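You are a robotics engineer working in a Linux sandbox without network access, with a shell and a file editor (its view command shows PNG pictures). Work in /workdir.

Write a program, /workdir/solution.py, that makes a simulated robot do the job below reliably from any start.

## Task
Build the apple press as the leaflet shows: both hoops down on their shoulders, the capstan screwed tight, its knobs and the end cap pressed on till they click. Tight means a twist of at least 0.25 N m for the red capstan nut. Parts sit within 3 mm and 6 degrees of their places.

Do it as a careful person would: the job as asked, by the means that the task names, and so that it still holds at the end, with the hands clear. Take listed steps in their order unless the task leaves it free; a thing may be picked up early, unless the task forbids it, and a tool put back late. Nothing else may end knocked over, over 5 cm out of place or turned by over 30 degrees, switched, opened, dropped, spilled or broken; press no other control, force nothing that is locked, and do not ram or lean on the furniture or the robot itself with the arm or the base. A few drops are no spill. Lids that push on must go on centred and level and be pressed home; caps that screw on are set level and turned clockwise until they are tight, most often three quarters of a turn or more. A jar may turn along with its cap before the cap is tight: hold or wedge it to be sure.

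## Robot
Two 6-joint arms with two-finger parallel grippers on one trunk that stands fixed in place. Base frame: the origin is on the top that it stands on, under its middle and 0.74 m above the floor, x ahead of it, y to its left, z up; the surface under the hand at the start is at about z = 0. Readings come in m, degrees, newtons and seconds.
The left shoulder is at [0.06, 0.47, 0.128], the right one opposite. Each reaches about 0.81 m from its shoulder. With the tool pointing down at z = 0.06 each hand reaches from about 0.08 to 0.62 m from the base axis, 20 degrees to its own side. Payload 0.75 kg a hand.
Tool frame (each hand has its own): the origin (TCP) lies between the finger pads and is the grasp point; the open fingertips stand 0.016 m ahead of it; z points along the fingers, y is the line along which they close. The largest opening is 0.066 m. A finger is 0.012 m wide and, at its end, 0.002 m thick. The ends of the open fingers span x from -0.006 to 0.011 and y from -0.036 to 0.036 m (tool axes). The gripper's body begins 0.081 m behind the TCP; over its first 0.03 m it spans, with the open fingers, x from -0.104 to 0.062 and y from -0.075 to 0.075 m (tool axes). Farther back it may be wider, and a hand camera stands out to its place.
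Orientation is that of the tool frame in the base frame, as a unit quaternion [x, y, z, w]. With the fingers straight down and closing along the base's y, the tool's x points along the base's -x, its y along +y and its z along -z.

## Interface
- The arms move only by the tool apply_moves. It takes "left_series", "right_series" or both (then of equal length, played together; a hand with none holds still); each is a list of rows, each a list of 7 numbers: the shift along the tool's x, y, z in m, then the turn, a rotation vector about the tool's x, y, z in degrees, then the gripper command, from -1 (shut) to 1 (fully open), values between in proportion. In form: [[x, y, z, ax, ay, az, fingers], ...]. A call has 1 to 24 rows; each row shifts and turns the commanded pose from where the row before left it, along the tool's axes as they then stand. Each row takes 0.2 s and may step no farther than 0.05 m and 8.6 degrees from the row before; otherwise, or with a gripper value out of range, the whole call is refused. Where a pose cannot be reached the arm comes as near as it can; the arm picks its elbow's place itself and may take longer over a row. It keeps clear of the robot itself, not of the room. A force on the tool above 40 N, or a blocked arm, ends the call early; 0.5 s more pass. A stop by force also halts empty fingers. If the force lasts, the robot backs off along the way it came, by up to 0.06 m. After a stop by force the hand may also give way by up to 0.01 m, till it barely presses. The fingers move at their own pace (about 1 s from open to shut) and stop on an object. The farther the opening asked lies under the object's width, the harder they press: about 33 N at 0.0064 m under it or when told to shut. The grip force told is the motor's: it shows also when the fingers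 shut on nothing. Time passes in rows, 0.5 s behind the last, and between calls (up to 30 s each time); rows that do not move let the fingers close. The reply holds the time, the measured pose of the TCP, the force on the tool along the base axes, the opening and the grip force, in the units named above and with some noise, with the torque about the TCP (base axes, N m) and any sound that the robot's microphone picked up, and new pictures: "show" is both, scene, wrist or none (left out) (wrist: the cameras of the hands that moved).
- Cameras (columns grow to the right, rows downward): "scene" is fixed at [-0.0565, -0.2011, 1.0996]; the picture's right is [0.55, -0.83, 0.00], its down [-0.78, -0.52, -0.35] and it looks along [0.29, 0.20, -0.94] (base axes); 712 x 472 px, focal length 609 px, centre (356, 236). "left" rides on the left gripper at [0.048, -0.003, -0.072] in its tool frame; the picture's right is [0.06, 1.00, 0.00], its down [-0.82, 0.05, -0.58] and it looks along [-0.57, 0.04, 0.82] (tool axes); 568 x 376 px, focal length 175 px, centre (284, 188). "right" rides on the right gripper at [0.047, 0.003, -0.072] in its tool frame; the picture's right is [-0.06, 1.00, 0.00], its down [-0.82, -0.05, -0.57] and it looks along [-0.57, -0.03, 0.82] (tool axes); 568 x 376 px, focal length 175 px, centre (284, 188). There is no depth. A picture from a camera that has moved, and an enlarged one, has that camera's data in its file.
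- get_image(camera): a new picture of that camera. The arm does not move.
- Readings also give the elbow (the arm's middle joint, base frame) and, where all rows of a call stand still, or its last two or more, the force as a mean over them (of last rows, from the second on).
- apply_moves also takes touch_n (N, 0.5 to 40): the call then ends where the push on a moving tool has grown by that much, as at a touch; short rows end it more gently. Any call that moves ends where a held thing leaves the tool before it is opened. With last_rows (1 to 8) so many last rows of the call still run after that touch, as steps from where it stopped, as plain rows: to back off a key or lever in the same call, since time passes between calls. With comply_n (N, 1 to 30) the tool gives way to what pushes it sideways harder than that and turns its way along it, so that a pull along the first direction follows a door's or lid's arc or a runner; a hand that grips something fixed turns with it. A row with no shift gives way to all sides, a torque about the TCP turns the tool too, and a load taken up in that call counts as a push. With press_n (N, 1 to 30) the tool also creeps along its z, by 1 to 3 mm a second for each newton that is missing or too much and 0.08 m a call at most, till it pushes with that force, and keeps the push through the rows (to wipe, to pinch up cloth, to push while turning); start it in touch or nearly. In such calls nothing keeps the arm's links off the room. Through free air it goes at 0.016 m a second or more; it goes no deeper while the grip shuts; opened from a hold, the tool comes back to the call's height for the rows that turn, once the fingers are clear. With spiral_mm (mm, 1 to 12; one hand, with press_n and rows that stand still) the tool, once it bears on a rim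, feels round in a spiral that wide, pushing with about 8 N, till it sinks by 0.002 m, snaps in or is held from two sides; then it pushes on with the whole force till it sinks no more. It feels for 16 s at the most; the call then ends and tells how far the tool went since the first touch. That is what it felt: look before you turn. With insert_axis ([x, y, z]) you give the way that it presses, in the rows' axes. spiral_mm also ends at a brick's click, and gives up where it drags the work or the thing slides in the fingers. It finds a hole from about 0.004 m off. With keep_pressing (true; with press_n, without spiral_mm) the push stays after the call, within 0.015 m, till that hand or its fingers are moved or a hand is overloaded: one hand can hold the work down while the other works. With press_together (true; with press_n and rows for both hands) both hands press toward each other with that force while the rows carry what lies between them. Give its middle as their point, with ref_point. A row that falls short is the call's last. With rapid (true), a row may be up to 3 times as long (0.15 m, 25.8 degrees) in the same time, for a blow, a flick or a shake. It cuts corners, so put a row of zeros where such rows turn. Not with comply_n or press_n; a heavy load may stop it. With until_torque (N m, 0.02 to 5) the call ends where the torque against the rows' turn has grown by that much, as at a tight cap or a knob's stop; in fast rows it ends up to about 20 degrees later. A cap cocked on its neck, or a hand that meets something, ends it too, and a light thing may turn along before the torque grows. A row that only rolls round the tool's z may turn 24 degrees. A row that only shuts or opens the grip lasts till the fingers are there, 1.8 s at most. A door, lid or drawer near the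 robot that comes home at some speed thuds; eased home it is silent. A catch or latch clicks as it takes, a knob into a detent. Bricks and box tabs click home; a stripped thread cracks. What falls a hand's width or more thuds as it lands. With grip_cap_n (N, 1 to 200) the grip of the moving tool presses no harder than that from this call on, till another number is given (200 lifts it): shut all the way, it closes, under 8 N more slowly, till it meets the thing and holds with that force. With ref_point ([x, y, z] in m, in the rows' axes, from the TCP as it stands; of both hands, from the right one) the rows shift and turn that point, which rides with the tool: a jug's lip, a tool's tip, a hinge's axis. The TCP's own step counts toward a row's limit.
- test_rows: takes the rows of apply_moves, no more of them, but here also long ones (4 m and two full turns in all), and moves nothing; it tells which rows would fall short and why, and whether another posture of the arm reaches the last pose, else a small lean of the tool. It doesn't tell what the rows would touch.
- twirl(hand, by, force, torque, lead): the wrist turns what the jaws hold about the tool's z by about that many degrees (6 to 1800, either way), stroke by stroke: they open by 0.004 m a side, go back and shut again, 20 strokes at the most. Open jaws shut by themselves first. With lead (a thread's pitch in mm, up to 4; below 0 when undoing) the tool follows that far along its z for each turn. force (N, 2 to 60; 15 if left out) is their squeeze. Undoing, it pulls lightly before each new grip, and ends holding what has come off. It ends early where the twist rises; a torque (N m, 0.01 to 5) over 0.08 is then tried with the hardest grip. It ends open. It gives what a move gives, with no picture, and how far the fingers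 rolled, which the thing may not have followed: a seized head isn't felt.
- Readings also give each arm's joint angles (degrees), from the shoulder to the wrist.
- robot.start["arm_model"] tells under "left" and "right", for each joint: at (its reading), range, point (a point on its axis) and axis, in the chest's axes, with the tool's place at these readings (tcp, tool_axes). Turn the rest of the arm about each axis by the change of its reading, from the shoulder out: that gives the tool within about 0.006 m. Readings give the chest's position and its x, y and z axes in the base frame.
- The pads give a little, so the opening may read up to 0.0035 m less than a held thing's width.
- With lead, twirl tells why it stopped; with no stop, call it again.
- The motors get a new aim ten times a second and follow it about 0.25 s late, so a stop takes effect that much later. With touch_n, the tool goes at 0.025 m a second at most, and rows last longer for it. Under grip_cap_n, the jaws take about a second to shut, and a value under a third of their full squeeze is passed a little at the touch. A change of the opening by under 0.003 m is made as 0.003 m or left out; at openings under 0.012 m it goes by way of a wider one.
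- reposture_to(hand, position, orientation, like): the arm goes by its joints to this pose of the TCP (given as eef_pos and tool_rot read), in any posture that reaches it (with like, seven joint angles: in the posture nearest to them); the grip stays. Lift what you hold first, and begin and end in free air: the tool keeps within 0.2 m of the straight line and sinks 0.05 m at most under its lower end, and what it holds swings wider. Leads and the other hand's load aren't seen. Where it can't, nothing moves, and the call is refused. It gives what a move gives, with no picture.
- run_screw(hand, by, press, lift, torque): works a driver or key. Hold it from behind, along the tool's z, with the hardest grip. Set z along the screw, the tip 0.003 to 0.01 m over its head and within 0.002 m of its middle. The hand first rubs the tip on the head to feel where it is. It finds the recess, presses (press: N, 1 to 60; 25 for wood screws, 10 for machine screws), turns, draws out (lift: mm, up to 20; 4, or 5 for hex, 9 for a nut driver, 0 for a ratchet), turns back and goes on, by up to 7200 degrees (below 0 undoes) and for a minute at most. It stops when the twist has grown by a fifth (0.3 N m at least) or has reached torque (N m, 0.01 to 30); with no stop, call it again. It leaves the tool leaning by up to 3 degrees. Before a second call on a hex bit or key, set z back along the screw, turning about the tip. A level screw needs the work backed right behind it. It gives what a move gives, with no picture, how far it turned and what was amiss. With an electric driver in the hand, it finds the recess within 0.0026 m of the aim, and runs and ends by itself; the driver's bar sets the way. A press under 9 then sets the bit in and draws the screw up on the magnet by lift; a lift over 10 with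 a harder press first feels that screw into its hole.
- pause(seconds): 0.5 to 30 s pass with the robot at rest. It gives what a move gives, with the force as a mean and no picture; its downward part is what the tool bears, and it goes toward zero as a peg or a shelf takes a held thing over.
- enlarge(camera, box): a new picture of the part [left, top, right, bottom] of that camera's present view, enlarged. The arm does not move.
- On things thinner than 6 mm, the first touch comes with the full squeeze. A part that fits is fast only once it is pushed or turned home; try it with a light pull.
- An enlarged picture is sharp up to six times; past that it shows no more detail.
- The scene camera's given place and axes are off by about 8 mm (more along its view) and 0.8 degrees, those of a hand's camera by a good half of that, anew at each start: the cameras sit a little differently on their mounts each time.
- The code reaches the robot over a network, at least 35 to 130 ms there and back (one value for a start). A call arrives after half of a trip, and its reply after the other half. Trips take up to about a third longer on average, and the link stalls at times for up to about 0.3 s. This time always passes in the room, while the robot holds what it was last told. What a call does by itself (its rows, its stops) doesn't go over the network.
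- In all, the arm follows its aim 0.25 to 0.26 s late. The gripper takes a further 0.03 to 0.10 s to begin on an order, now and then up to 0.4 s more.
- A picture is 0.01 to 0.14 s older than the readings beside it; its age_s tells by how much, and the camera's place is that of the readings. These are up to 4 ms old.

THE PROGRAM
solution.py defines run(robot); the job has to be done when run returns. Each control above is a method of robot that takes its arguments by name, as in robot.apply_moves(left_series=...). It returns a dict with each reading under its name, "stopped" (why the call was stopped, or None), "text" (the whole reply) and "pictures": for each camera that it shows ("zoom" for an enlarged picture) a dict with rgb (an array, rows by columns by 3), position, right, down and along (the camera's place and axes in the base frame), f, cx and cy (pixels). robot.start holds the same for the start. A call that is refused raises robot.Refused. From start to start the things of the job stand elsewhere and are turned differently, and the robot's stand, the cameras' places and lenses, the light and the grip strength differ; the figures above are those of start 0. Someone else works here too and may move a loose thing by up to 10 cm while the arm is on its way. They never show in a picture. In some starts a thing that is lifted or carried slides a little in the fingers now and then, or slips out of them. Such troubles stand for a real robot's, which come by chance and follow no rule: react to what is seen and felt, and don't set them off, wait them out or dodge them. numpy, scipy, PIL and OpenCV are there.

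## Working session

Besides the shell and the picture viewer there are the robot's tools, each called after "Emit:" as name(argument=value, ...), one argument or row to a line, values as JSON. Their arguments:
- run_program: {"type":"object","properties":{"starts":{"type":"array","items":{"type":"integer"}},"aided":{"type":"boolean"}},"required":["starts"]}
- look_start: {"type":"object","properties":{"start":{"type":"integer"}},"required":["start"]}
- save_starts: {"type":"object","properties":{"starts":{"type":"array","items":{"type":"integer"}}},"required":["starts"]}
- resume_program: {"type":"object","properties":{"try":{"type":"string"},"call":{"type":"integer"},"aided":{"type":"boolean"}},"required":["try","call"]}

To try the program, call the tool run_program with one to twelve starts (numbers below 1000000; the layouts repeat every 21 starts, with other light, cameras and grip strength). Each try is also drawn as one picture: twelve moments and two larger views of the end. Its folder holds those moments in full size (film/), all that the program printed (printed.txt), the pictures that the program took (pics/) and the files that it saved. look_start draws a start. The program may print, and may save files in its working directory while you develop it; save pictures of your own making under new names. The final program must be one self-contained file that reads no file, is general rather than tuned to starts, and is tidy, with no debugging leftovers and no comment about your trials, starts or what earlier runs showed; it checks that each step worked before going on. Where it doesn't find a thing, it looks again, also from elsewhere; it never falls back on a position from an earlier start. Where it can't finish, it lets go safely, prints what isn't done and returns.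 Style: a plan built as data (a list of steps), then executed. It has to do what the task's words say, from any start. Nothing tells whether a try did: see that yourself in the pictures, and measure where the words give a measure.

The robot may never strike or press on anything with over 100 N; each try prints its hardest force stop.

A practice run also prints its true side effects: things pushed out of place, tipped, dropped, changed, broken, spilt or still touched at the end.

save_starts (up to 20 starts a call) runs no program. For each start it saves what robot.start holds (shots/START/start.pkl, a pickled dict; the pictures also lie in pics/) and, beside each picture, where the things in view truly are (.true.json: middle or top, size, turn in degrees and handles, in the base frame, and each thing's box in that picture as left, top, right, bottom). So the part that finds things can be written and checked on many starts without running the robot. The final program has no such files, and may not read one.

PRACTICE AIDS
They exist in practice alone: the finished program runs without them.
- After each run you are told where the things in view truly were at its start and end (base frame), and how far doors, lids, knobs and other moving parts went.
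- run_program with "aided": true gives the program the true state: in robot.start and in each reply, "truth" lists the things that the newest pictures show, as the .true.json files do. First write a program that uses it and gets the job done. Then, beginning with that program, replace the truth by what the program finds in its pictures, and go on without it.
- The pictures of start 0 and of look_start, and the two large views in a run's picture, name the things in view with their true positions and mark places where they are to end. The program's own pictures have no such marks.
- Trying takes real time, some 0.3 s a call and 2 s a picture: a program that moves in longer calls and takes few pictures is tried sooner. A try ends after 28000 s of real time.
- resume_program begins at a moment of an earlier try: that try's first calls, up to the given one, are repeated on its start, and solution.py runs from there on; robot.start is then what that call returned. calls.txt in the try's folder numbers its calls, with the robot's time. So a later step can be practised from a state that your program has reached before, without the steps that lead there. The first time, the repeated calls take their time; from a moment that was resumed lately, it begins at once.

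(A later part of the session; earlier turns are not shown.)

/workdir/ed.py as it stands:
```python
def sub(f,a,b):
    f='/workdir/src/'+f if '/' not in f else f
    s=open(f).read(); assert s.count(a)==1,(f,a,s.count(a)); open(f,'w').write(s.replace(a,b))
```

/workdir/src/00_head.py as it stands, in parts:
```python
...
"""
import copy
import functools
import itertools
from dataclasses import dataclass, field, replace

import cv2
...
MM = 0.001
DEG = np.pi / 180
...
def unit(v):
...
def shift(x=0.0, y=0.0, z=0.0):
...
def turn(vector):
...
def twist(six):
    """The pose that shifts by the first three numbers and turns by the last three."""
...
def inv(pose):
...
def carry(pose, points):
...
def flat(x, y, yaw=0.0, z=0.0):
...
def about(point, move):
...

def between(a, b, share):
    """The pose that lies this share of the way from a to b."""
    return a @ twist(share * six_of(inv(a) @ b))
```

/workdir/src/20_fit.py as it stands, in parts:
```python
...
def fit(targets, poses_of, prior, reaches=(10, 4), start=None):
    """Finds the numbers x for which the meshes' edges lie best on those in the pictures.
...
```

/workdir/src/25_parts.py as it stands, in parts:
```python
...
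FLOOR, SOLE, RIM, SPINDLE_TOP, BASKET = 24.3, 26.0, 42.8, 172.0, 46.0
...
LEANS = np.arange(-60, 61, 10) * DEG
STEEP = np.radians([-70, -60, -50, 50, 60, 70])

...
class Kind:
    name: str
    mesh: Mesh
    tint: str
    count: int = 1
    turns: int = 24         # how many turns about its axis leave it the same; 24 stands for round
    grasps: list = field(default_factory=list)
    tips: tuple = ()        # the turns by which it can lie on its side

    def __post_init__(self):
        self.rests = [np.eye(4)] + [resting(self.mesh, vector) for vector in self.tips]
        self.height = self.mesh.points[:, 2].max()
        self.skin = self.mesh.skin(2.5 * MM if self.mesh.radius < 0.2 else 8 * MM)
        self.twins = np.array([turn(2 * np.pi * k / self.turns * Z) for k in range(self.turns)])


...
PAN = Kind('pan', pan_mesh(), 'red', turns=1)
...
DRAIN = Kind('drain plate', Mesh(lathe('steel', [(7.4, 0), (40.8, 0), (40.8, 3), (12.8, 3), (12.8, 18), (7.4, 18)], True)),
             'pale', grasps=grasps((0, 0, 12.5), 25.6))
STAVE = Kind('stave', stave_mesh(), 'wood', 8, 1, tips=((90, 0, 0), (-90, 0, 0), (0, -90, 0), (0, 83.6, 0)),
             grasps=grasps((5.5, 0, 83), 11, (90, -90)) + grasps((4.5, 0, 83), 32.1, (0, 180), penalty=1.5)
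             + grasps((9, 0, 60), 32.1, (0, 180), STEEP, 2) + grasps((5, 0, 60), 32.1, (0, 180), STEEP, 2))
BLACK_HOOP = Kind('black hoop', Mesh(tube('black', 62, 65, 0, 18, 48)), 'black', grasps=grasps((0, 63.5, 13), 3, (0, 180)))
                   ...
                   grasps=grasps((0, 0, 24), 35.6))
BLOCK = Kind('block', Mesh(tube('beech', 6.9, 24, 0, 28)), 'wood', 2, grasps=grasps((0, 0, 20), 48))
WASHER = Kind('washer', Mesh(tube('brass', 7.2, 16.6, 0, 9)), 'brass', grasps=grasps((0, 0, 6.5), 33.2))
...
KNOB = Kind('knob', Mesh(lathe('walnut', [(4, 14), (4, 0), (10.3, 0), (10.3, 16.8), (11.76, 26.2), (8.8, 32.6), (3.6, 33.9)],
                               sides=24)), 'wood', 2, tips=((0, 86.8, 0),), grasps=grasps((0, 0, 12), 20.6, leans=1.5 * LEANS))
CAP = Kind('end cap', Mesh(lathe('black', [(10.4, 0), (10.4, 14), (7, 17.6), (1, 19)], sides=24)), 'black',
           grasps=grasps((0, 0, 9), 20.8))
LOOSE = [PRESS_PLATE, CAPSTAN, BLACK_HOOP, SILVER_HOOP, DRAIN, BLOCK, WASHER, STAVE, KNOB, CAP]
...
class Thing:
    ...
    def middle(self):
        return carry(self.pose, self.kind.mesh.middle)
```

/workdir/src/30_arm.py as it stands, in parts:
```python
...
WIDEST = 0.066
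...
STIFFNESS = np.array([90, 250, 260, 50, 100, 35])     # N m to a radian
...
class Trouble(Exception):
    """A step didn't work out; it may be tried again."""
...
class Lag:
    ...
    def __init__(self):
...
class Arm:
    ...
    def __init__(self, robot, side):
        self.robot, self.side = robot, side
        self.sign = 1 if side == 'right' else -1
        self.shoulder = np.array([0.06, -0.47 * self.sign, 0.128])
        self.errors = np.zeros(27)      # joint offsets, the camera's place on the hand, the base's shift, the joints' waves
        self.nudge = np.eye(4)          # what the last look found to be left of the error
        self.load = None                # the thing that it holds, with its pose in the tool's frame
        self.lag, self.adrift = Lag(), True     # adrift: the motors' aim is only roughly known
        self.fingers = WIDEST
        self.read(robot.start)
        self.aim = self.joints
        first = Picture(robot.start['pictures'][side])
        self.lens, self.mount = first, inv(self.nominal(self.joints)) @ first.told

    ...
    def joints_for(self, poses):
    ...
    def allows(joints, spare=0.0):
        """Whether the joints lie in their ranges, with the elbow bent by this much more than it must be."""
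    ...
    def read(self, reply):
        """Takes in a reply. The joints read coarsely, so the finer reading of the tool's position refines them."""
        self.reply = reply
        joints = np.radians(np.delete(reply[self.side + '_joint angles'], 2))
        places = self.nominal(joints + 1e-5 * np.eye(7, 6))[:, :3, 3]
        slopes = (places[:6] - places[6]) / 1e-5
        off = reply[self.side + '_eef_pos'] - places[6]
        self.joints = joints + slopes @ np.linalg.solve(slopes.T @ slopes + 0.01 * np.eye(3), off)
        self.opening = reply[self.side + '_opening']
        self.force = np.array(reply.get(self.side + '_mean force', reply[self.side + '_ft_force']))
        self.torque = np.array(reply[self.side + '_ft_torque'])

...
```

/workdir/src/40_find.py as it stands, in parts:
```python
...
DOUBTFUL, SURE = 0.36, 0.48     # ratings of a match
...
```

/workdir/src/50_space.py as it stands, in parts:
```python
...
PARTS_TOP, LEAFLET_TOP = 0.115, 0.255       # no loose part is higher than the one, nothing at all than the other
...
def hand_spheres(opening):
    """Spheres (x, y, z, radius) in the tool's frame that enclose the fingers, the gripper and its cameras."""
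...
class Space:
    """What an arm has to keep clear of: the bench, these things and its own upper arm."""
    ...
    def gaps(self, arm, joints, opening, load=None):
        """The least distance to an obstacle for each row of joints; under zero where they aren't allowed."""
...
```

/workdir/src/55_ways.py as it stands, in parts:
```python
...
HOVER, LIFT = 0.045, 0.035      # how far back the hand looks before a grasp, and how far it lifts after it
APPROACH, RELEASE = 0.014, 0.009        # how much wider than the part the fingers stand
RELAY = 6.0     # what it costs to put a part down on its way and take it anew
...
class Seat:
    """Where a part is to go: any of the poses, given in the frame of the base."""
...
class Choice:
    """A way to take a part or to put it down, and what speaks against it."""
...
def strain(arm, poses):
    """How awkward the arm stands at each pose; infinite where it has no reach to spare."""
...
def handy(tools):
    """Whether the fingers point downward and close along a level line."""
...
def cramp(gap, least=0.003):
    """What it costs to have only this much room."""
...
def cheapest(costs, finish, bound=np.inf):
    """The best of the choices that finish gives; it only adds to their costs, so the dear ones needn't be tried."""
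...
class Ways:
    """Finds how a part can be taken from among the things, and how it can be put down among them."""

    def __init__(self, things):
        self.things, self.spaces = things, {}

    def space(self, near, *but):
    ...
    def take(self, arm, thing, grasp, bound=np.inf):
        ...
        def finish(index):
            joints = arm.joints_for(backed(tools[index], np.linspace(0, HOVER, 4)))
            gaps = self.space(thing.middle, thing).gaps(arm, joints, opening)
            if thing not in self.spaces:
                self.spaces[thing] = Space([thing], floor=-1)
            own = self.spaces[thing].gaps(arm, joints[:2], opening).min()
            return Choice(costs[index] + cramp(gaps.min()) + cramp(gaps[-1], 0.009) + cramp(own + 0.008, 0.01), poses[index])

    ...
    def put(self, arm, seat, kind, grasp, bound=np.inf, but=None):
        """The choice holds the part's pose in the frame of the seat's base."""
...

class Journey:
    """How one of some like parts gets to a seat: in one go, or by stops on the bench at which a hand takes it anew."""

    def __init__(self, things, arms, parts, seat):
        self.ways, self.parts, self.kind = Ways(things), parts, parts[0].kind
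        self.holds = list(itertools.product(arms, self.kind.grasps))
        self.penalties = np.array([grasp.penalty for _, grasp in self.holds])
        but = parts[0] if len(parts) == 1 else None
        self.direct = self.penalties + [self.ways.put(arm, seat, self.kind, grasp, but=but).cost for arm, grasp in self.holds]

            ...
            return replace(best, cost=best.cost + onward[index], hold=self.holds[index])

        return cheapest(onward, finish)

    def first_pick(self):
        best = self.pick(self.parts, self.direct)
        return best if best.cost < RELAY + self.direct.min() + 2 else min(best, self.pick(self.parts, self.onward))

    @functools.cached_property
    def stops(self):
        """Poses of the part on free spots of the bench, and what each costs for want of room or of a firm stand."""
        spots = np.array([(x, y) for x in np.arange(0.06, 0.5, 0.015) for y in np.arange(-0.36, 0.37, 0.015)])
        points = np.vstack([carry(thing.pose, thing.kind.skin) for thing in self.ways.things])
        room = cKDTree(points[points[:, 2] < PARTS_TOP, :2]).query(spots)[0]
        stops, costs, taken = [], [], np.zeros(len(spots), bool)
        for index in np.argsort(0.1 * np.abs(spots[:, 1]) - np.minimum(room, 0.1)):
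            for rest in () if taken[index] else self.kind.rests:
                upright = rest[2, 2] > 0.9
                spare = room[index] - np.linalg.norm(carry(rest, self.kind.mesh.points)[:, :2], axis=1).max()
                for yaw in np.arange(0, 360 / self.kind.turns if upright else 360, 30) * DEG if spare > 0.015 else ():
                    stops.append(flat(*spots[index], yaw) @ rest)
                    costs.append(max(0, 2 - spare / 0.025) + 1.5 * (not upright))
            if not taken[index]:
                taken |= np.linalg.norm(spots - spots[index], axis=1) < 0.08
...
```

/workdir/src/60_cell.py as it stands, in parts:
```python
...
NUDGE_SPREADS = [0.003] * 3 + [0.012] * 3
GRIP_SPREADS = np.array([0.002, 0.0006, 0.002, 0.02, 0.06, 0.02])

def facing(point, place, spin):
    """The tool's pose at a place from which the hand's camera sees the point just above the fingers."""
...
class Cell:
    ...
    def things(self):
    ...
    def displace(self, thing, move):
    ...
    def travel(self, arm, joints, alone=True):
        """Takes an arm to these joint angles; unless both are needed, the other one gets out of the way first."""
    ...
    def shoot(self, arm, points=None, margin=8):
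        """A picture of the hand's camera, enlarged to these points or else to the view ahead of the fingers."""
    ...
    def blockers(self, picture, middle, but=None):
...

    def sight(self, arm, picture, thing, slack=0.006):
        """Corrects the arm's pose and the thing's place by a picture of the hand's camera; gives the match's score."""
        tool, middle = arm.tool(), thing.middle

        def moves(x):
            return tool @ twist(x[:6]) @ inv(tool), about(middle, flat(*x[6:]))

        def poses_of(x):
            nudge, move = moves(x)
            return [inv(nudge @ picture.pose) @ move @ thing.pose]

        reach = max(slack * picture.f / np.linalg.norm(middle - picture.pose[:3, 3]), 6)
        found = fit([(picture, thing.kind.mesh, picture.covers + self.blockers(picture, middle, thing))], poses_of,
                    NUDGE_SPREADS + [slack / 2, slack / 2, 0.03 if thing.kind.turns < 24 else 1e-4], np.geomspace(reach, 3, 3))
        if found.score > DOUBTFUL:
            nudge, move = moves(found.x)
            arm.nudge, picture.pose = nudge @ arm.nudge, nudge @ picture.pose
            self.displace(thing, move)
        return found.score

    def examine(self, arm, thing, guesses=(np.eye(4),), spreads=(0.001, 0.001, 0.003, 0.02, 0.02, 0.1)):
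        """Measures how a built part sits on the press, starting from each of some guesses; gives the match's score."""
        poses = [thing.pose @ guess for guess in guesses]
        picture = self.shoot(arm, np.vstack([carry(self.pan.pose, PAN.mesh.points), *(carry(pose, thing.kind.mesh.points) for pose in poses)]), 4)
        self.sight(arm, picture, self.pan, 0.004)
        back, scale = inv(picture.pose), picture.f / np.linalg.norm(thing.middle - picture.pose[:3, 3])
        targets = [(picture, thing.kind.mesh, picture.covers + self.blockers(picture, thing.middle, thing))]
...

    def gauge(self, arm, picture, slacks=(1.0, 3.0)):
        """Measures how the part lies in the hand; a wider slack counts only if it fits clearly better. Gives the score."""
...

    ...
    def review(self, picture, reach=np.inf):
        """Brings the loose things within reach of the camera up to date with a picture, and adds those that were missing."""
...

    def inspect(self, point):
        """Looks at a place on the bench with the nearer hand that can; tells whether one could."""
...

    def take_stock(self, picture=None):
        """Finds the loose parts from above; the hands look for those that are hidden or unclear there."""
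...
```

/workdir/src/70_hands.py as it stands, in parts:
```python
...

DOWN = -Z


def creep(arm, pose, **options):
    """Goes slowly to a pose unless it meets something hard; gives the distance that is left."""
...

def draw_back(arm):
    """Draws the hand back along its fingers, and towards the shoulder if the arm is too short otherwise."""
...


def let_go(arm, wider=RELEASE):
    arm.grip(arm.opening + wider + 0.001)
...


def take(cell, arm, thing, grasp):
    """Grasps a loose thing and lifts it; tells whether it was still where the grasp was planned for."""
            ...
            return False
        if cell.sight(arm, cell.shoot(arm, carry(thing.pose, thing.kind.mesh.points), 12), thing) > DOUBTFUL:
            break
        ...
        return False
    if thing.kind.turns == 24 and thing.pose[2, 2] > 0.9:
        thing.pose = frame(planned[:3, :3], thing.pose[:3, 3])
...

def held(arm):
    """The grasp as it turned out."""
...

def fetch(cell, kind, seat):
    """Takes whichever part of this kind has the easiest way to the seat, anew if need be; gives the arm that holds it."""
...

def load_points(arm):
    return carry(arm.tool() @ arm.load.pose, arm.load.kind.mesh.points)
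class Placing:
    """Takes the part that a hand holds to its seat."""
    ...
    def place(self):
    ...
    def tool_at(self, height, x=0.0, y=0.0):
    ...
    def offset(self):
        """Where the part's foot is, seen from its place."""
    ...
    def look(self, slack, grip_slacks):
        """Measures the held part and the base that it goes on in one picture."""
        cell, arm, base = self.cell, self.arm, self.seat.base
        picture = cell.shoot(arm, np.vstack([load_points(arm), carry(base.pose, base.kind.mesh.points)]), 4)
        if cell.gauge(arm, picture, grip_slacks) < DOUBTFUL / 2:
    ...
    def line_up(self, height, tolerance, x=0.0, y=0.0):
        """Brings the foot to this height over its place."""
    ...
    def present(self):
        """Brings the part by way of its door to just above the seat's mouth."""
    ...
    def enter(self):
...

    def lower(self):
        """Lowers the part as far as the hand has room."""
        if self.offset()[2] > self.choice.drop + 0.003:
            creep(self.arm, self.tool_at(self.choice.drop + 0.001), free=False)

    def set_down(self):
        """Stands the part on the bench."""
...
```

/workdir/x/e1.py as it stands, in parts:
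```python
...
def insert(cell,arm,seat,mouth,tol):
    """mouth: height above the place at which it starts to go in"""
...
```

```bash
cd /workdir
grep -l "left the tool" runs/*/log.txt; grep -n -B6 -A6 "left the tool" runs/017_start5/log.txt | cut -c1-260; grep -h "heard" runs/*/log.txt | sed 's/.*heard/heard/' | sort | uniq -c; for r in runs/021_start*; do echo $r; grep gauge $r/log.txt | awk '{print}' | sed 's/[][]/ /g' | awk '{m=0; for(i=NF-5;i<=NF-3;i++) if($i*$i>m) m=$i*$i; if (m>6) print}' | cut -c1-100; done
```

```text
runs/017_start5/log.txt
128-133 240s     miss [ 0.01 -0.52 -1.13] q [ 0.05 -0.04  0.31 -0.11 -0.55 -0.04] at [83. 46. 58. -2. 74. 20.]
129-134 241s   apply l n=1  p=[130.9 -82.   19.7] F=[-0.13 -1.12  1.32] T=[ 0.2  -0.11  0.02] o=25.0 
130-135 243s   apply l n=9  p=[130.8 -79.5  47.5] F=[ 0.1 -0.3 -2.6] T=[-0.06 -0.01  0.04] o=25.0 
131-135 243s     miss [ 0.41 -2.65  7.25] q [-0.04 -0.32 -0.82  0.09  0.35  0.01] at [84. 45. 55. -2. 79. 20.]
132-135 243s ===== has drain
133-136 243s gauge drain plate 0.69 [-0.25  0.13 -0.14][-0.27 -0.1   0.  ]
134:137 246s   apply l n=19  p=[262.5 -31.3 176.2] F=[ 0.1 -0.3 -2.1] T=[-0.05 -0.06 -0.03] o=0.0 stopped in row 7 (left hand): the held thing left the tool; the commanded pose is now the measured one
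135-137 246s     miss [95.95 82.04 32.43] q [-13.8   -1.73  -3.42   0.04   9.5    1.18] at [69. 34. 50. -2. 89. 21.]
136-137 246s Traceback (most recent call last):
137-  File "solution.py", line 1599, in run
138-    experiment(opening(robot))
139-    ~~~~~~~~~~^^^^^^^^^^^^^^^^
140-  File "solution.py", line 1631, in experiment
--
144-    ch=present(cell,arm,seat); kind=arm.load.kind; foot=np.array([.0095,0,0])*(kind is STAVE)
145-  File "solution.py", line 1497, in present
146-    cell.travel(arm, arm.joints_for(entry(choice.door)))
147-    ~~~~~~~~~~~^^^^^^^^^^^^^^^^^^^^^^^^^^^^^^^^^^^^^^^^^
148-  File "solution.py", line 1184, in travel
149-    raise Trouble(f'the {arm.side} arm was stopped on its way: {stopped}')
150:<run_path>.Trouble: the left arm was stopped on its way: stopped in row 7 (left hand): the held thing left the tool; the commanded pose is now the measured one
151-
152-137 246s cpu 54.946043114
      3 heard: snap
runs/021_start0
runs/021_start1
141 217s gauge stave 0.60  -2.97 -0.11  0.89  -0.99 -0.12 -0.95 
192 312s gauge stave 0.55   2.58 -0.02  0.58  -0.11 -2.24 -0.14 
runs/021_start2
173 293s gauge stave 0.53   2.8  -0.04 -0.52   0.2  -2.34 -0.58 
runs/021_start5
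178 285s gauge stave 0.62  -4.58  0.1   6.48   0.46 -0.14  2.62 
runs/021_start6
runs/021_start9
```

```bash
cd /workdir/runs/031_start0/dbg; ls | tr '\n' ' '; python3 /workdir/mont.py /tmp/m.png 3 0805_sight.jpg 0807_sight.jpg 0814_examine.jpg 0816_examine.jpg 0831_examine.jpg 0833_snap.jpg; grep -v "  miss" ../log.txt | cut -c1-200 | awk '/has end cap/{p=1} /entered/{if(p)exit} p'
```

```text
0721_review.jpg 0722_sight.jpg 0729_gauge.jpg 0731_gauge.jpg 0731_sight.jpg 0733_gauge.jpg 0733_sight.jpg 0740_examine.jpg 0740_sight.jpg 0744_examine.jpg 0744_sight.jpg 0757_examine.jpg 0757_sight.jpg 0759_review.jpg 0760_sight.jpg 0765_gauge.jpg 0767_gauge.jpg 0767_sight.jpg 0769_gauge.jpg 0769_sight.jpg 0777_examine.jpg 0777_sight.jpg 0779_examine.jpg 0779_sight.jpg 0792_examine.jpg 0792_sight.jpg 0794_review.jpg 0795_sight.jpg 0800_gauge.jpg 0802_gauge.jpg 0802_sight.jpg 0804_gauge.jpg 0804_sight.jpg 0814_examine.jpg 0814_sight.jpg 0816_examine.jpg 0816_sight.jpg 0831_examine.jpg 0831_sight.jpg 0833_snap.jpg 800 1444s ===== has end cap
801 1450s   apply r n=24  p=[342.2 -18.4 200.5] F=[2.3 2.7 2.1] T=[-0.05  0.03 -0.04] o=20.0 
802 1450s gauge end cap 0.59 [-0.03 -0.03  0.12][ 0.07  0.09 -0.01]
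802 1450s sight pan 0.69 tool moved [-0.82 -0.11 -1.44] [ 0.06 -0.26 -0.01] thing [0.82 0.12] 0.1
803 1452s   apply r n=4  p=[343.5 -19.2 200.5] F=[-2.1 -1.7 -0.9] T=[ 0.03 -0.04 -0.01] o=20.0 
804 1452s gauge end cap 0.62 [ 0.01 -0.    0.02][ 0. -0.  0.]
804 1452s sight pan 0.72 tool moved [-0.51  0.4  -0.06] [-0.18 -0.18  0.04] thing [ 0.13 -0.15] -0.3
805 1454s   apply r n=4  p=[345.5 -21.3 196.4] F=[-4.3 -6.5 -3.2] T=[0.06 0.02 0.01] o=20.0 
806 1455s   apply r n=4  p=[344.2 -19.8 194.8] F=[-4.7 -6.6 -3.1] T=[ 0.04 -0.01  0.05] o=20.0 
807 1457s   apply r n=4  p=[345.6 -17.9 192.3] F=[3.8 7.1 2.9] T=[-0.05  0.02 -0.02] o=20.0 
808 1458s   apply r n=4  p=[344.  -20.1 195.5] F=[-4.3 -6.7 -3.5] T=[ 0.04 -0.02  0.  ] o=20.0 
809 1460s   apply r n=3  p=[344.2 -20.  190.4] F=[5.6 9.1 5. ] T=[-0.07  0.03  0.03] o=20.0 
810 1465s   apply r n=22  p=[341.8 -17.6 185.6] F=[5.  6.5 2.2] T=[-0.05 -0.02  0.07] o=20.0 Traceback (most recent call last):
  File "/workdir/mont.py", line 8, in <module>
    ims=[Image.open(f).convert('RGB') for f in fs]
         ~~~~~~~~~~^^^
    fp = builtins.open(filename, "rb")
FileNotFoundError: [Errno 2] No such file or directory: '0805_sight.jpg'
```

View /tmp/m.png

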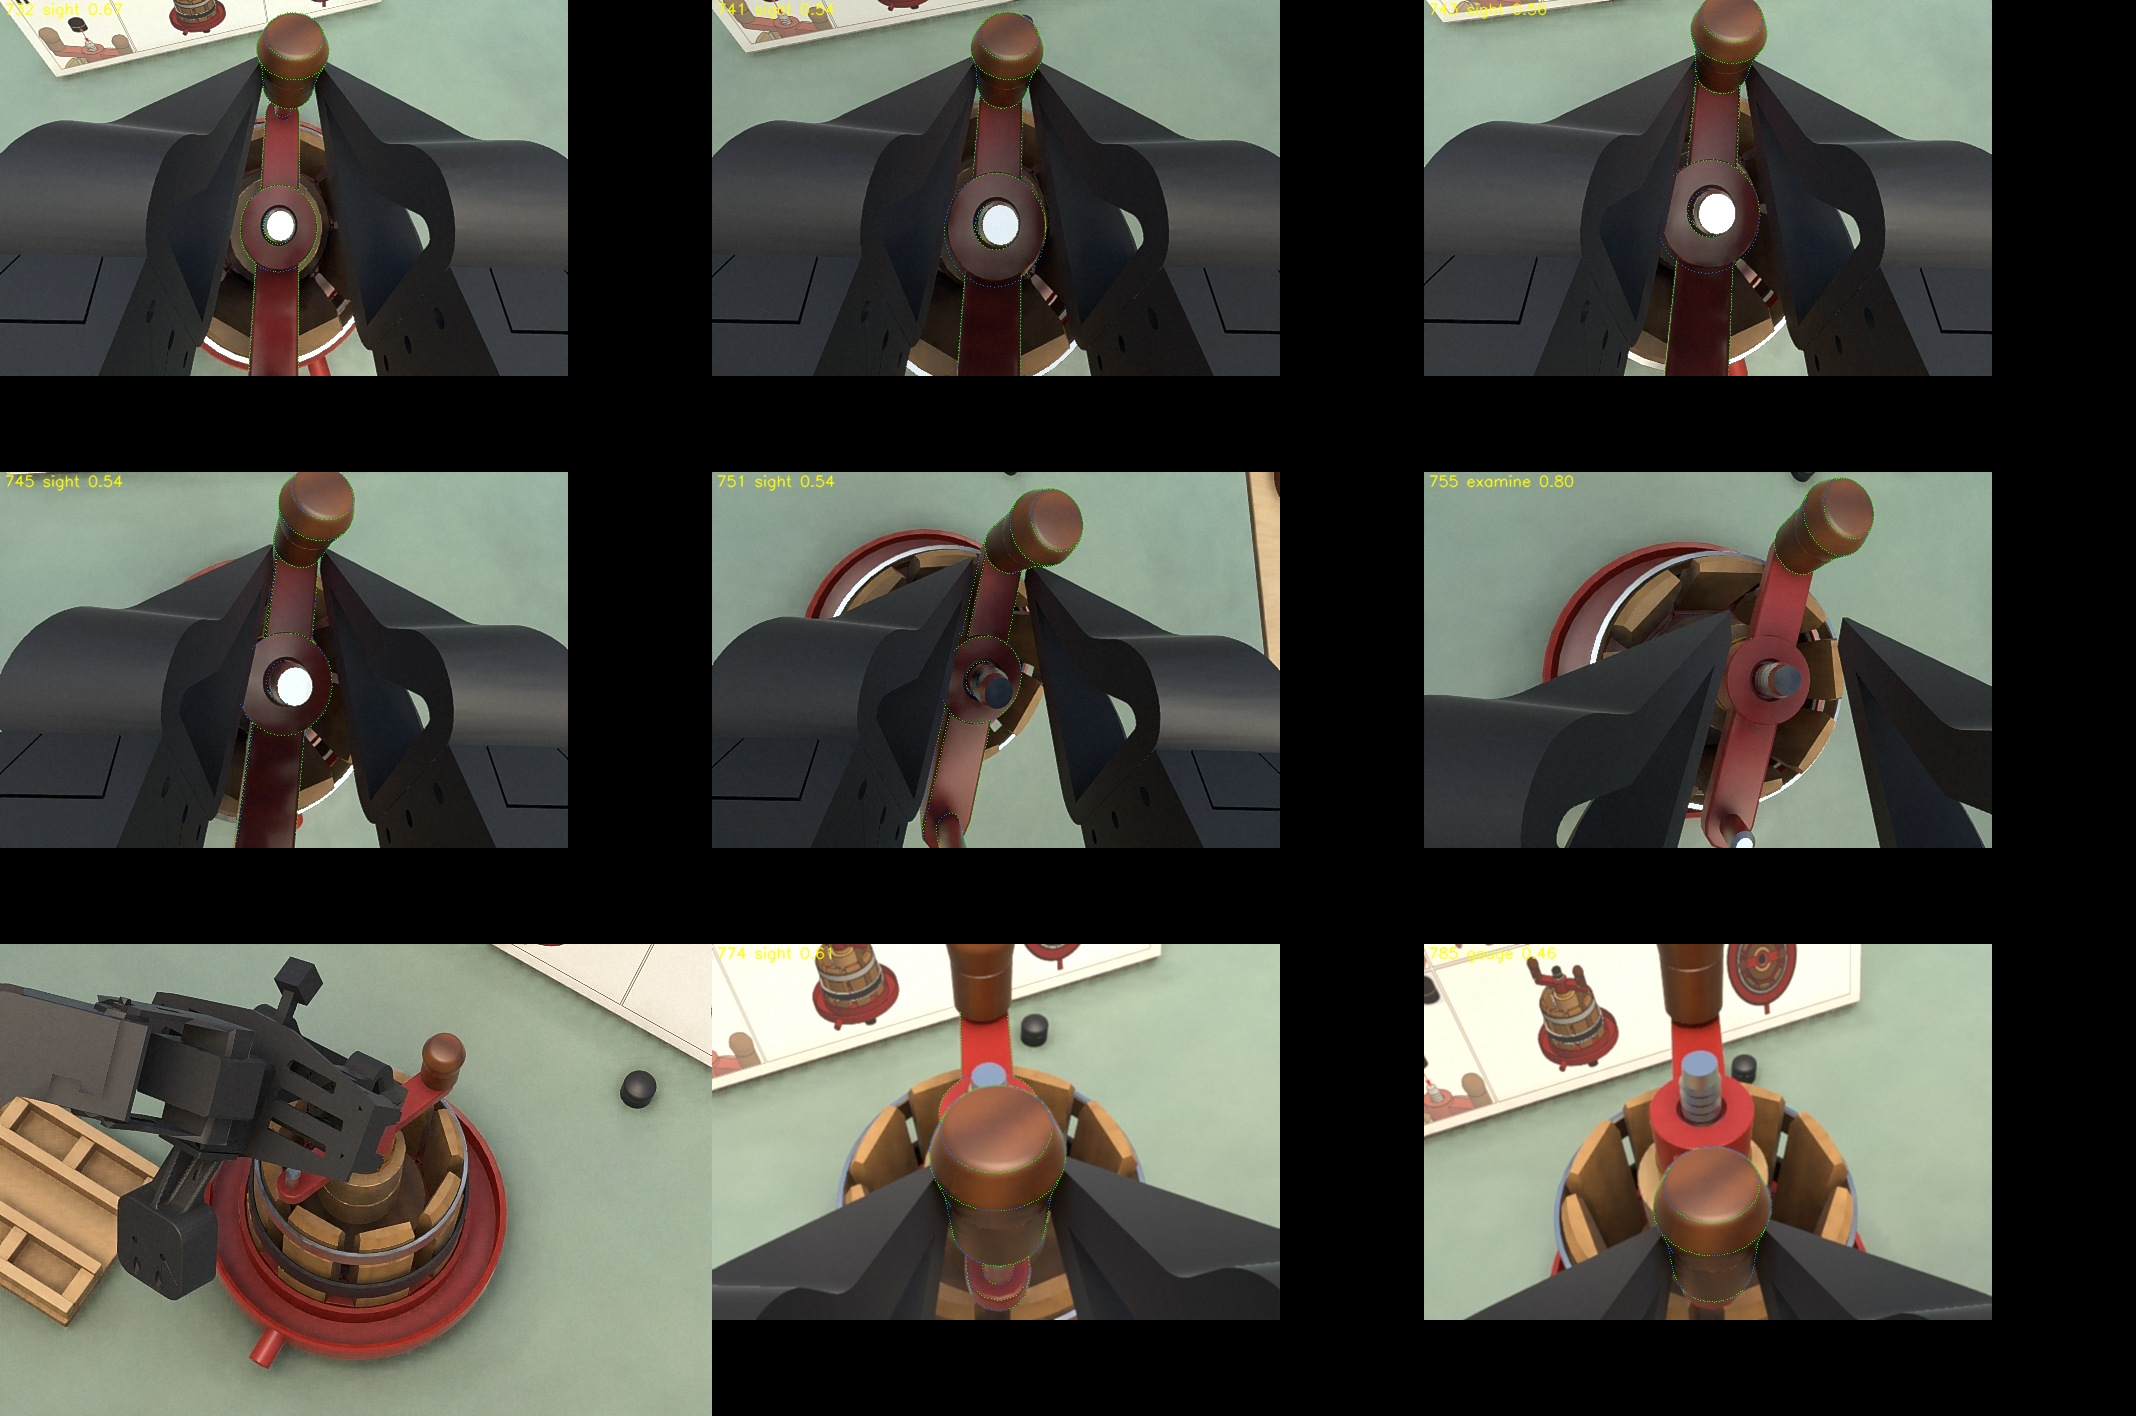

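```bash
cd /workdir/runs/031_start0/dbg; python3 /workdir/mont.py /tmp/m.png 2 0804_sight.jpg 0814_examine.jpg 0831_examine.jpg 0833_snap.jpg; cat /workdir/mont.py
```

```text
import sys
from PIL import Image
out=sys.argv[1]; cols=int(sys.argv[2]); fs=sys.argv[3:]; crop=None; sc=1
while fs[0][0]=='-':
    o=fs.pop(0)
    if o[1]=='c': crop=[int(x) for x in o[2:].split(',')]
    if o[1]=='s': sc=float(o[2:])
ims=[Image.open(f).convert('RGB') for f in fs]
if crop: ims=[i.crop(crop) for i in ims]
if sc!=1: ims=[i.resize((int(i.width*sc),int(i.height*sc)),Image.LANCZOS) for i in ims]
w=max(i.width for i in ims); h=max(i.height for i in ims)
rows=(len(ims)+cols-1)//cols
M=Image.new('RGB',(w*cols,h*rows))
for k,i in enumerate(ims): M.paste(i,((k%cols)*w,(k//cols)*h))
M.save(out)
```

View /tmp/m.png

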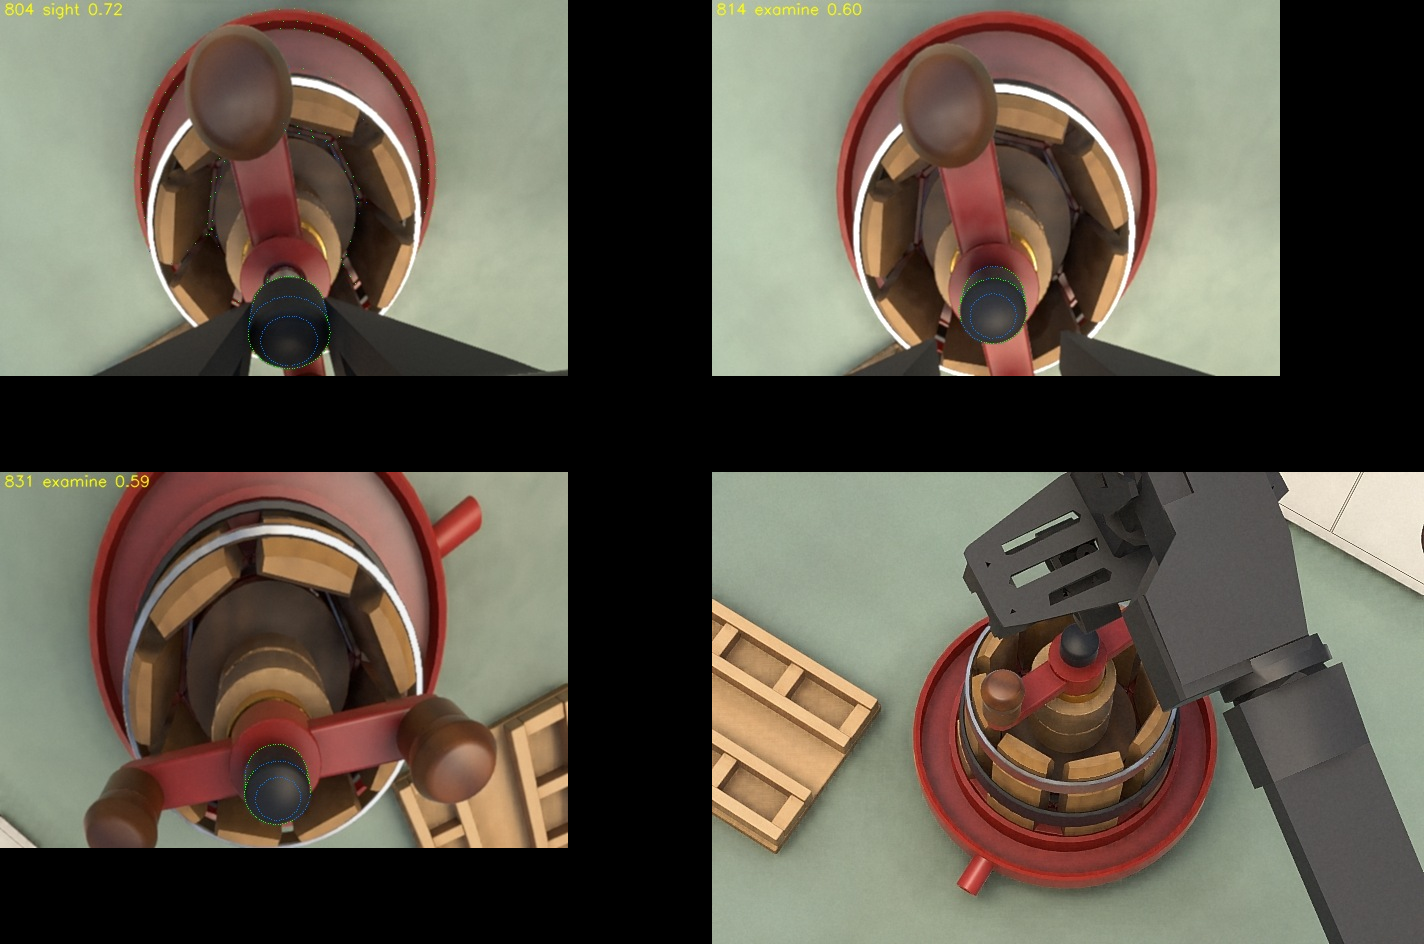

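```bash
cd /workdir; python3 - <<'E'
from ed import sub
import re
def cut(f,a,b,new):
    f='/workdir/src/'+f; s=open(f).read(); i=s.index(a); j=s.index(b,i) if b else len(s); open(f,'w').write(s[:i]+new+s[j:])
open('/workdir/ed.py','a').write('''
def cut(f,a,b,new):
    f='/workdir/src/'+f if '/' not in f else f
    s=open(f).read(); assert s.count(a)==1,(f,a,s.count(a)); i=s.index(a); j=s.index(b,i+1) if b else len(s); open(f,'w').write(s[:i]+new+s[j:])
''')
cut('00_head.py','\n\ndef between(',None,'')
sub('00_head.py','import copy\n','import contextlib\nimport copy\n')
sub('00_head.py','from dataclasses import dataclass, field, replace\n','from collections.abc import Callable\nfrom dataclasses import dataclass, field, replace\n')
# parts
sub('25_parts.py',"STEEP = np.radians([-70, -60, -50, 50, 60, 70])","ACROSS = np.r_[-130:-49:10, 50:131:10] * DEG        # leans for a part that lies on its side")
sub('25_parts.py',"    tips: tuple = ()        # the turns by which it can lie on its side\n","    tips: tuple = ()        # the turns by which it can lie on its side\n    low_grasps: list = field(default_factory=list)      # more grasps for it then\n")
sub('25_parts.py',"""penalty=1.5)
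             + grasps((9, 0, 60), 32.1, (0, 180), STEEP, 2) + grasps((5, 0, 60), 32.1, (0, 180), STEEP, 2))""","""penalty=1.5),
             low_grasps=grasps((7.5, 0, 60), 15, (90, -90), ACROSS) + grasps((9, 0, 60), 32.1, (0, 180), ACROSS)
             + grasps((5, 0, 60), 32.1, (0, 180), ACROSS))""")
sub('25_parts.py',"""'wood', 2, grasps=grasps((0, 0, 20), 48))""","""'wood', 2, tips=((0, 90, 0),),
             grasps=grasps((0, 0, 20), 48), low_grasps=grasps((0, 0, 15), 48, leans=ACROSS))""")
sub('25_parts.py',"""tips=((0, 86.8, 0),), grasps=grasps((0, 0, 12), 20.6, leans=1.5 * LEANS))""","""tips=((0, 86.8, 0),),
            grasps=grasps((0, 0, 12), 20.6), low_grasps=grasps((0, 0, 12), 20.6, leans=ACROSS))""")
sub('25_parts.py',"""           grasps=grasps((0, 0, 9), 20.8))""","""           tips=((0, 90, 0),), grasps=grasps((0, 0, 9), 20.8), low_grasps=grasps((0, 0, 8), 20.8, leans=ACROSS))""")
sub('25_parts.py',"""        return carry(self.pose, self.kind.mesh.middle)
""","""        return carry(self.pose, self.kind.mesh.middle)

    @property
    def points(self):
        return carry(self.pose, self.kind.mesh.points)

    @property
    def upright(self):
        return self.pose[2, 2] > 0.9
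""")
# arm
sub('30_arm.py',"        self.fingers = WIDEST\n","        self.fingers = WIDEST\n        self.clicks = 0                 # how many were heard while it moved\n")
sub('30_arm.py',"        self.reply = reply\n","        self.reply = reply\n        self.clicks += any(sound in reply['text'].partition('heard')[2] for sound in ('snap', 'click'))\n")
# ways
sub('55_ways.py','''    def __init__(self, things):
        self.things, self.spaces = things, {}
''','''    def __init__(self, things, brush=0.0):
        self.things, self.spaces = things, {}
        self.brush = brush      # how much closer than usual the fingers may come to what lies round a part
''')
sub('55_ways.py',"cramp(gaps.min()) + cramp(gaps[-1], 0.009) + cramp(own + 0.008, 0.01)","cramp(gaps.min() + self.brush) + cramp(gaps[-1], 0.009) + cramp(own + 0.008, 0.01)")
sub('55_ways.py','''    def __init__(self, things, arms, parts, seat):
        self.ways, self.parts, self.kind = Ways(things), parts, parts[0].kind
        self.holds = list(itertools.product(arms, self.kind.grasps))
''','''    def __init__(self, ways, arms, parts, seat):
        self.ways, self.parts, self.kind = ways, parts, parts[0].kind
        self.holds = list(itertools.product(arms, self.kind.grasps + self.kind.low_grasps * any(not part.upright for part in parts)))
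''')
# cell
cut('60_cell.py','    def sight(','    def gauge(','''    def sight(self, arm, picture, thing, slack=0.006, but=None):
        """Corrects the arm's pose and the thing's place by a picture of the hand's camera; gives the match's score.

        The topmost parts on the pan count as marks of the pan, of which they hide much.
        """
        tool, middle = arm.tool(), thing.middle
        marks = [thing] + [part for part in self.built if thing is self.pan and part is not but and part.kind not in (DRAIN, STAVE, KNOB)][-3:]

        def moves(x):
            return tool @ twist(x[:6]) @ inv(tool), about(middle, flat(*x[6:]))

        def poses_of(x):
            nudge, move = moves(x)
            return [inv(nudge @ picture.pose) @ move @ mark.pose for mark in marks]

        reach = max(slack * picture.f / np.linalg.norm(middle - picture.pose[:3, 3]), 6)
        found = fit([(picture, mark.kind.mesh, picture.covers + self.blockers(picture, middle, mark)) for mark in marks], poses_of,
                    NUDGE_SPREADS + [slack / 2, slack / 2, 0.03 if thing.kind.turns < 24 else 1e-4], np.geomspace(reach, 3, 3))
        score = max(found.score, found.scores[0])
        if score > DOUBTFUL:
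            nudge, move = moves(found.x)
            arm.nudge, picture.pose = nudge @ arm.nudge, nudge @ picture.pose
            self.displace(thing, move)
        return score

    def examine(self, arm, thing, guesses=()):
        """A built part as the hand's camera shows it: close to its pose or, if that fits clearly better, to a guess."""
        guesses = [np.eye(4), *guesses]
        picture = self.shoot(arm, np.vstack([self.pan.points, *(carry(thing.pose @ guess, thing.kind.mesh.points) for guess in guesses)]), 4)
        self.sight(arm, picture, self.pan, 0.004, thing)
        back, scale = inv(picture.pose), picture.f / np.linalg.norm(thing.middle - picture.pose[:3, 3])
        targets = [(picture, thing.kind.mesh, picture.covers + self.blockers(picture, thing.middle, thing))]
        seen = []
        for guess in guesses:
            found = fit(targets, lambda x: [back @ thing.pose @ guess @ twist(x)], SEAT_SPREADS, np.geomspace(max(0.006 * scale, 4), 3, 3))
            seen.append(Thing(thing.kind, thing.pose @ guess @ twist(found.x), found.score))
        return max(seen, key=lambda option: option.rating + 0.06 * (option is seen[0]))

''')
sub('60_cell.py',"GRIP_SPREADS =","SEAT_SPREADS = [0.0012, 0.0012, 0.003, 0.04, 0.04, 0.1]\nGRIP_SPREADS =")
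cut('60_cell.py','    def inspect(','    def take_stock(','''    def look_at(self, point):
        """Turns the camera of the nearer free hand that can do it to a place; gives its arm, if there is one."""
        space = Space(self.things(), floor=PARTS_TOP)
        for arm in sorted(self.arms, key=lambda arm: np.linalg.norm(arm.shoulder - point)):
            toward = unit((point - arm.shoulder) * [1, 1, 0])
            for back, height in ((0.02, 0.19), (0.08, 0.19), (0.15, 0.2), (0.05, 0.25), (-0.05, 0.22), (0.22, 0.22)):
                joints = arm.joints_for(facing(point, point - back * toward + height * Z, 0) @ turn(0.15 * Y))
                if not arm.load and space.gaps(arm, joints, WIDEST)[0] > 0.025:
                    arm.fingers, arm.nudge = WIDEST, np.eye(4)
                    self.travel(arm, joints)
                    return arm
        return None

    def inspect(self, point):
        arm = self.look_at(point)
        if arm:
            self.review(self.shoot(arm), 0.4)

''')
# hands
cut('70_hands.py','def draw_back(','def let_go(','''def draw_back(arm, way=None):
    """Draws the hand back along its fingers or else this way, and towards the shoulder if the arm is too short otherwise."""
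    tool = arm.tool()
    way, home = -tool[:3, 2] if way is None else way, unit((arm.shoulder - tool[:3, 3]) * [1, 1, 0])
    for back, inward in ((HOVER, 0), (0.8 * HOVER, 0), (0.8 * HOVER, 0.005), (0.6 * HOVER, 0.007), (0.4 * HOVER, 0.007)):
        pose = shift(*back * way + inward * home) @ tool
        if arm.allows(arm.joints_for(pose)):
            arm.move(pose, 0.009)
            return


''')
cut('70_hands.py','def fetch(','def load_points(','''def plan_pick(cell, kind, seat):
    """The journey to the seat and its first grasp; standing parts come first, and a tight squeeze last."""
    if not any(thing.kind is kind for thing in cell.loose):
        cell.take_stock()
    parts = [thing for thing in cell.loose if thing.kind is kind]
    standing = [thing for thing in parts if thing.upright]
    for some, brush in ((standing, 0), (parts * (parts != standing), 0), (parts, 0.003), (parts, 0.007)):
        if some:
            journey = Journey(Ways(cell.things(), brush), cell.arms, some, seat)
            pick = journey.first_pick()
            if pick.cost < np.inf:
                return journey, pick
    raise Trouble(f'no {kind.name} was found that a hand can bring')


def fetch(cell, kind, seat):
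    """Takes whichever part of this kind has the easiest way to the seat, anew if need be; gives the arm that holds it."""
    for _ in range(7):
        journey, pick = plan_pick(cell, kind, seat)
        (arm, grasp), pick.thing.pose = pick.hold, pick.pose
        if take(cell, arm, pick.thing, grasp):
            cell.gauge(arm, cell.shoot(arm, load_points(arm), 12), (1.5, 4))
            journey.ways = Ways(cell.things())
            cost = journey.ways.put(arm, seat, kind, held(arm)).cost + grasp.penalty
            stop = journey.stop(arm, held(arm), cell.bench) if cost > RELAY + journey.direct.min() else Choice()
            if cost < stop.cost + RELAY:
                return arm
            if stop.seat is None:
                raise Trouble(f'the {kind.name} lies badly in the hand')
            Placing(cell, arm, stop.seat).set_down()
    raise Trouble(f'the {kind.name} was never where it had been seen')


def put_aside(cell, arm):
    """Stands the held part on the roomiest spot of the bench that the hand can bring it to."""
    ways, kind = Ways(cell.things()), arm.load.kind
    stops, costs = bench_stops(cell.things(), kind)

    def finish(index):
        seat = Seat(cell.bench, stops[index] @ kind.twins, 0, clear=0.02)
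        return Choice(costs[index] + ways.put(arm, seat, kind, held(arm)).cost, seat=seat)

    choice = cheapest(costs + bench_strains(arm, kind, held(arm), stops), finish)
    if choice.seat is None:
        raise Trouble(f'there is no place to put the {kind.name} down')
    Placing(cell, arm, choice.seat).set_down()


''')
cut('55_ways.py','''    @functools.cached_property
    def stops(''','''    @functools.cached_property
    def table(''','''    @functools.cached_property
    def stops(self):
        return bench_stops(self.ways.things, self.kind)

    def at_stops(self, arm, grasp):
        return bench_strains(arm, self.kind, grasp, self.stops[0]) + self.stops[1]

''')
sub('55_ways.py','class Journey:','''def bench_stops(things, kind):
    """Poses of a part on free spots of the bench, and what each costs for want of room or of a firm stand."""
    spots = np.array([(x, y) for x in np.arange(0.06, 0.5, 0.015) for y in np.arange(-0.36, 0.37, 0.015)])
    points = np.vstack([carry(thing.pose, thing.kind.skin) for thing in things])
    room = cKDTree(points[points[:, 2] < PARTS_TOP, :2]).query(spots)[0]
    stops, costs, taken = [], [], np.zeros(len(spots), bool)
    for index in np.argsort(0.1 * np.abs(spots[:, 1]) - np.minimum(room, 0.1)):
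        for rest in () if taken[index] else kind.rests:
            upright = rest[2, 2] > 0.9
            spare = room[index] - np.linalg.norm(carry(rest, kind.mesh.points)[:, :2], axis=1).max()
            for yaw in np.arange(0, 360 / kind.turns if upright else 360, 30) * DEG if spare > 0.015 else ():
                stops.append(flat(*spots[index], yaw) @ rest)
                costs.append(max(0, 2 - spare / 0.025) + 1.5 * (not upright))
        if not taken[index]:
            taken |= np.linalg.norm(spots - spots[index], axis=1) < 0.08
    return np.array(stops), np.array(costs)


def bench_strains(arm, kind, grasp, stops):
    """What it costs to have a part at each stop with this grasp, as far as the arm and the bench decide that."""
    tools = stops[:, None] @ kind.twins @ grasp.pose
    spheres = hand_spheres(round(min(grasp.width + APPROACH, WIDEST), 3))
    fits = handy(tools)
    fits[fits] = (tools[fits][:, 2, :3] @ spheres[:, :3].T + tools[fits][:, 2, 3:] - spheres[:, 3]).min(1) > 0.001
    strains = np.full(fits.shape, np.inf)
    if fits.any():
        strains[fits] = np.maximum(strain(arm, tools[fits]), strain(arm, shift(z=LIFT) @ tools[fits]))
    return strains.min(1)


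class Journey:''')
sub('70_hands.py','''    def lower(self):
        """Lowers the part as far as the hand has room."""
        if self.offset()[2] > self.choice.drop + 0.003:
            creep(self.arm, self.tool_at(self.choice.drop + 0.001), free=False)
''','''    def insert(self):
        """Puts the part in, and lowers it as far as the hand has room."""
        self.enter()
        if self.offset()[2] > self.choice.drop + 0.003:
            creep(self.arm, self.tool_at(self.choice.drop + 0.001), free=False)

    def drape(self):
        """Lowers a hoop round the staves, step by step, till it has passed the last ledge above its shoulders."""
        self.present()
        for height, tolerance in ((STAVES_TOP + 0.007 - self.place[2, 3], 0.0015), (self.seat.drop + 0.012, 0.0008)):
            self.look(0.003, (0.3, 1.5))
            self.line_up(height, tolerance)
        self.look(0.003, (0.3, 1.5))
        self.arm.move(self.tool_at(self.seat.drop), 0.002, free=False)
''')
sub('70_hands.py',"DOWN = -Z\n","DOWN = -Z\nSTAVES_TOP = SOLE * MM + STAVE.height\n")
sub('70_hands.py',"thing.pose[2, 2] > 0.9","thing.upright")
sub('70_hands.py',"cell.shoot(arm, carry(thing.pose, thing.kind.mesh.points), 12)","cell.shoot(arm, thing.points, 12)")
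sub('70_hands.py',"carry(base.pose, base.kind.mesh.points)","base.points")
s=open('/workdir/src/60_cell.py').read().replace('carry(self.pan.pose, PAN.mesh.points)','self.pan.points'); open('/workdir/src/60_cell.py','w').write(s)
E
grep -n "def tighten" -B16 -A32 src/75_screw.py | head -5
```

```text
32-    return arm
33-
34-
35-def wind(cell, arm, nut, height):
36-    """Turns the gripped nut as far as the arm goes, gently where it is near this height; tells whether it is tight."""
```

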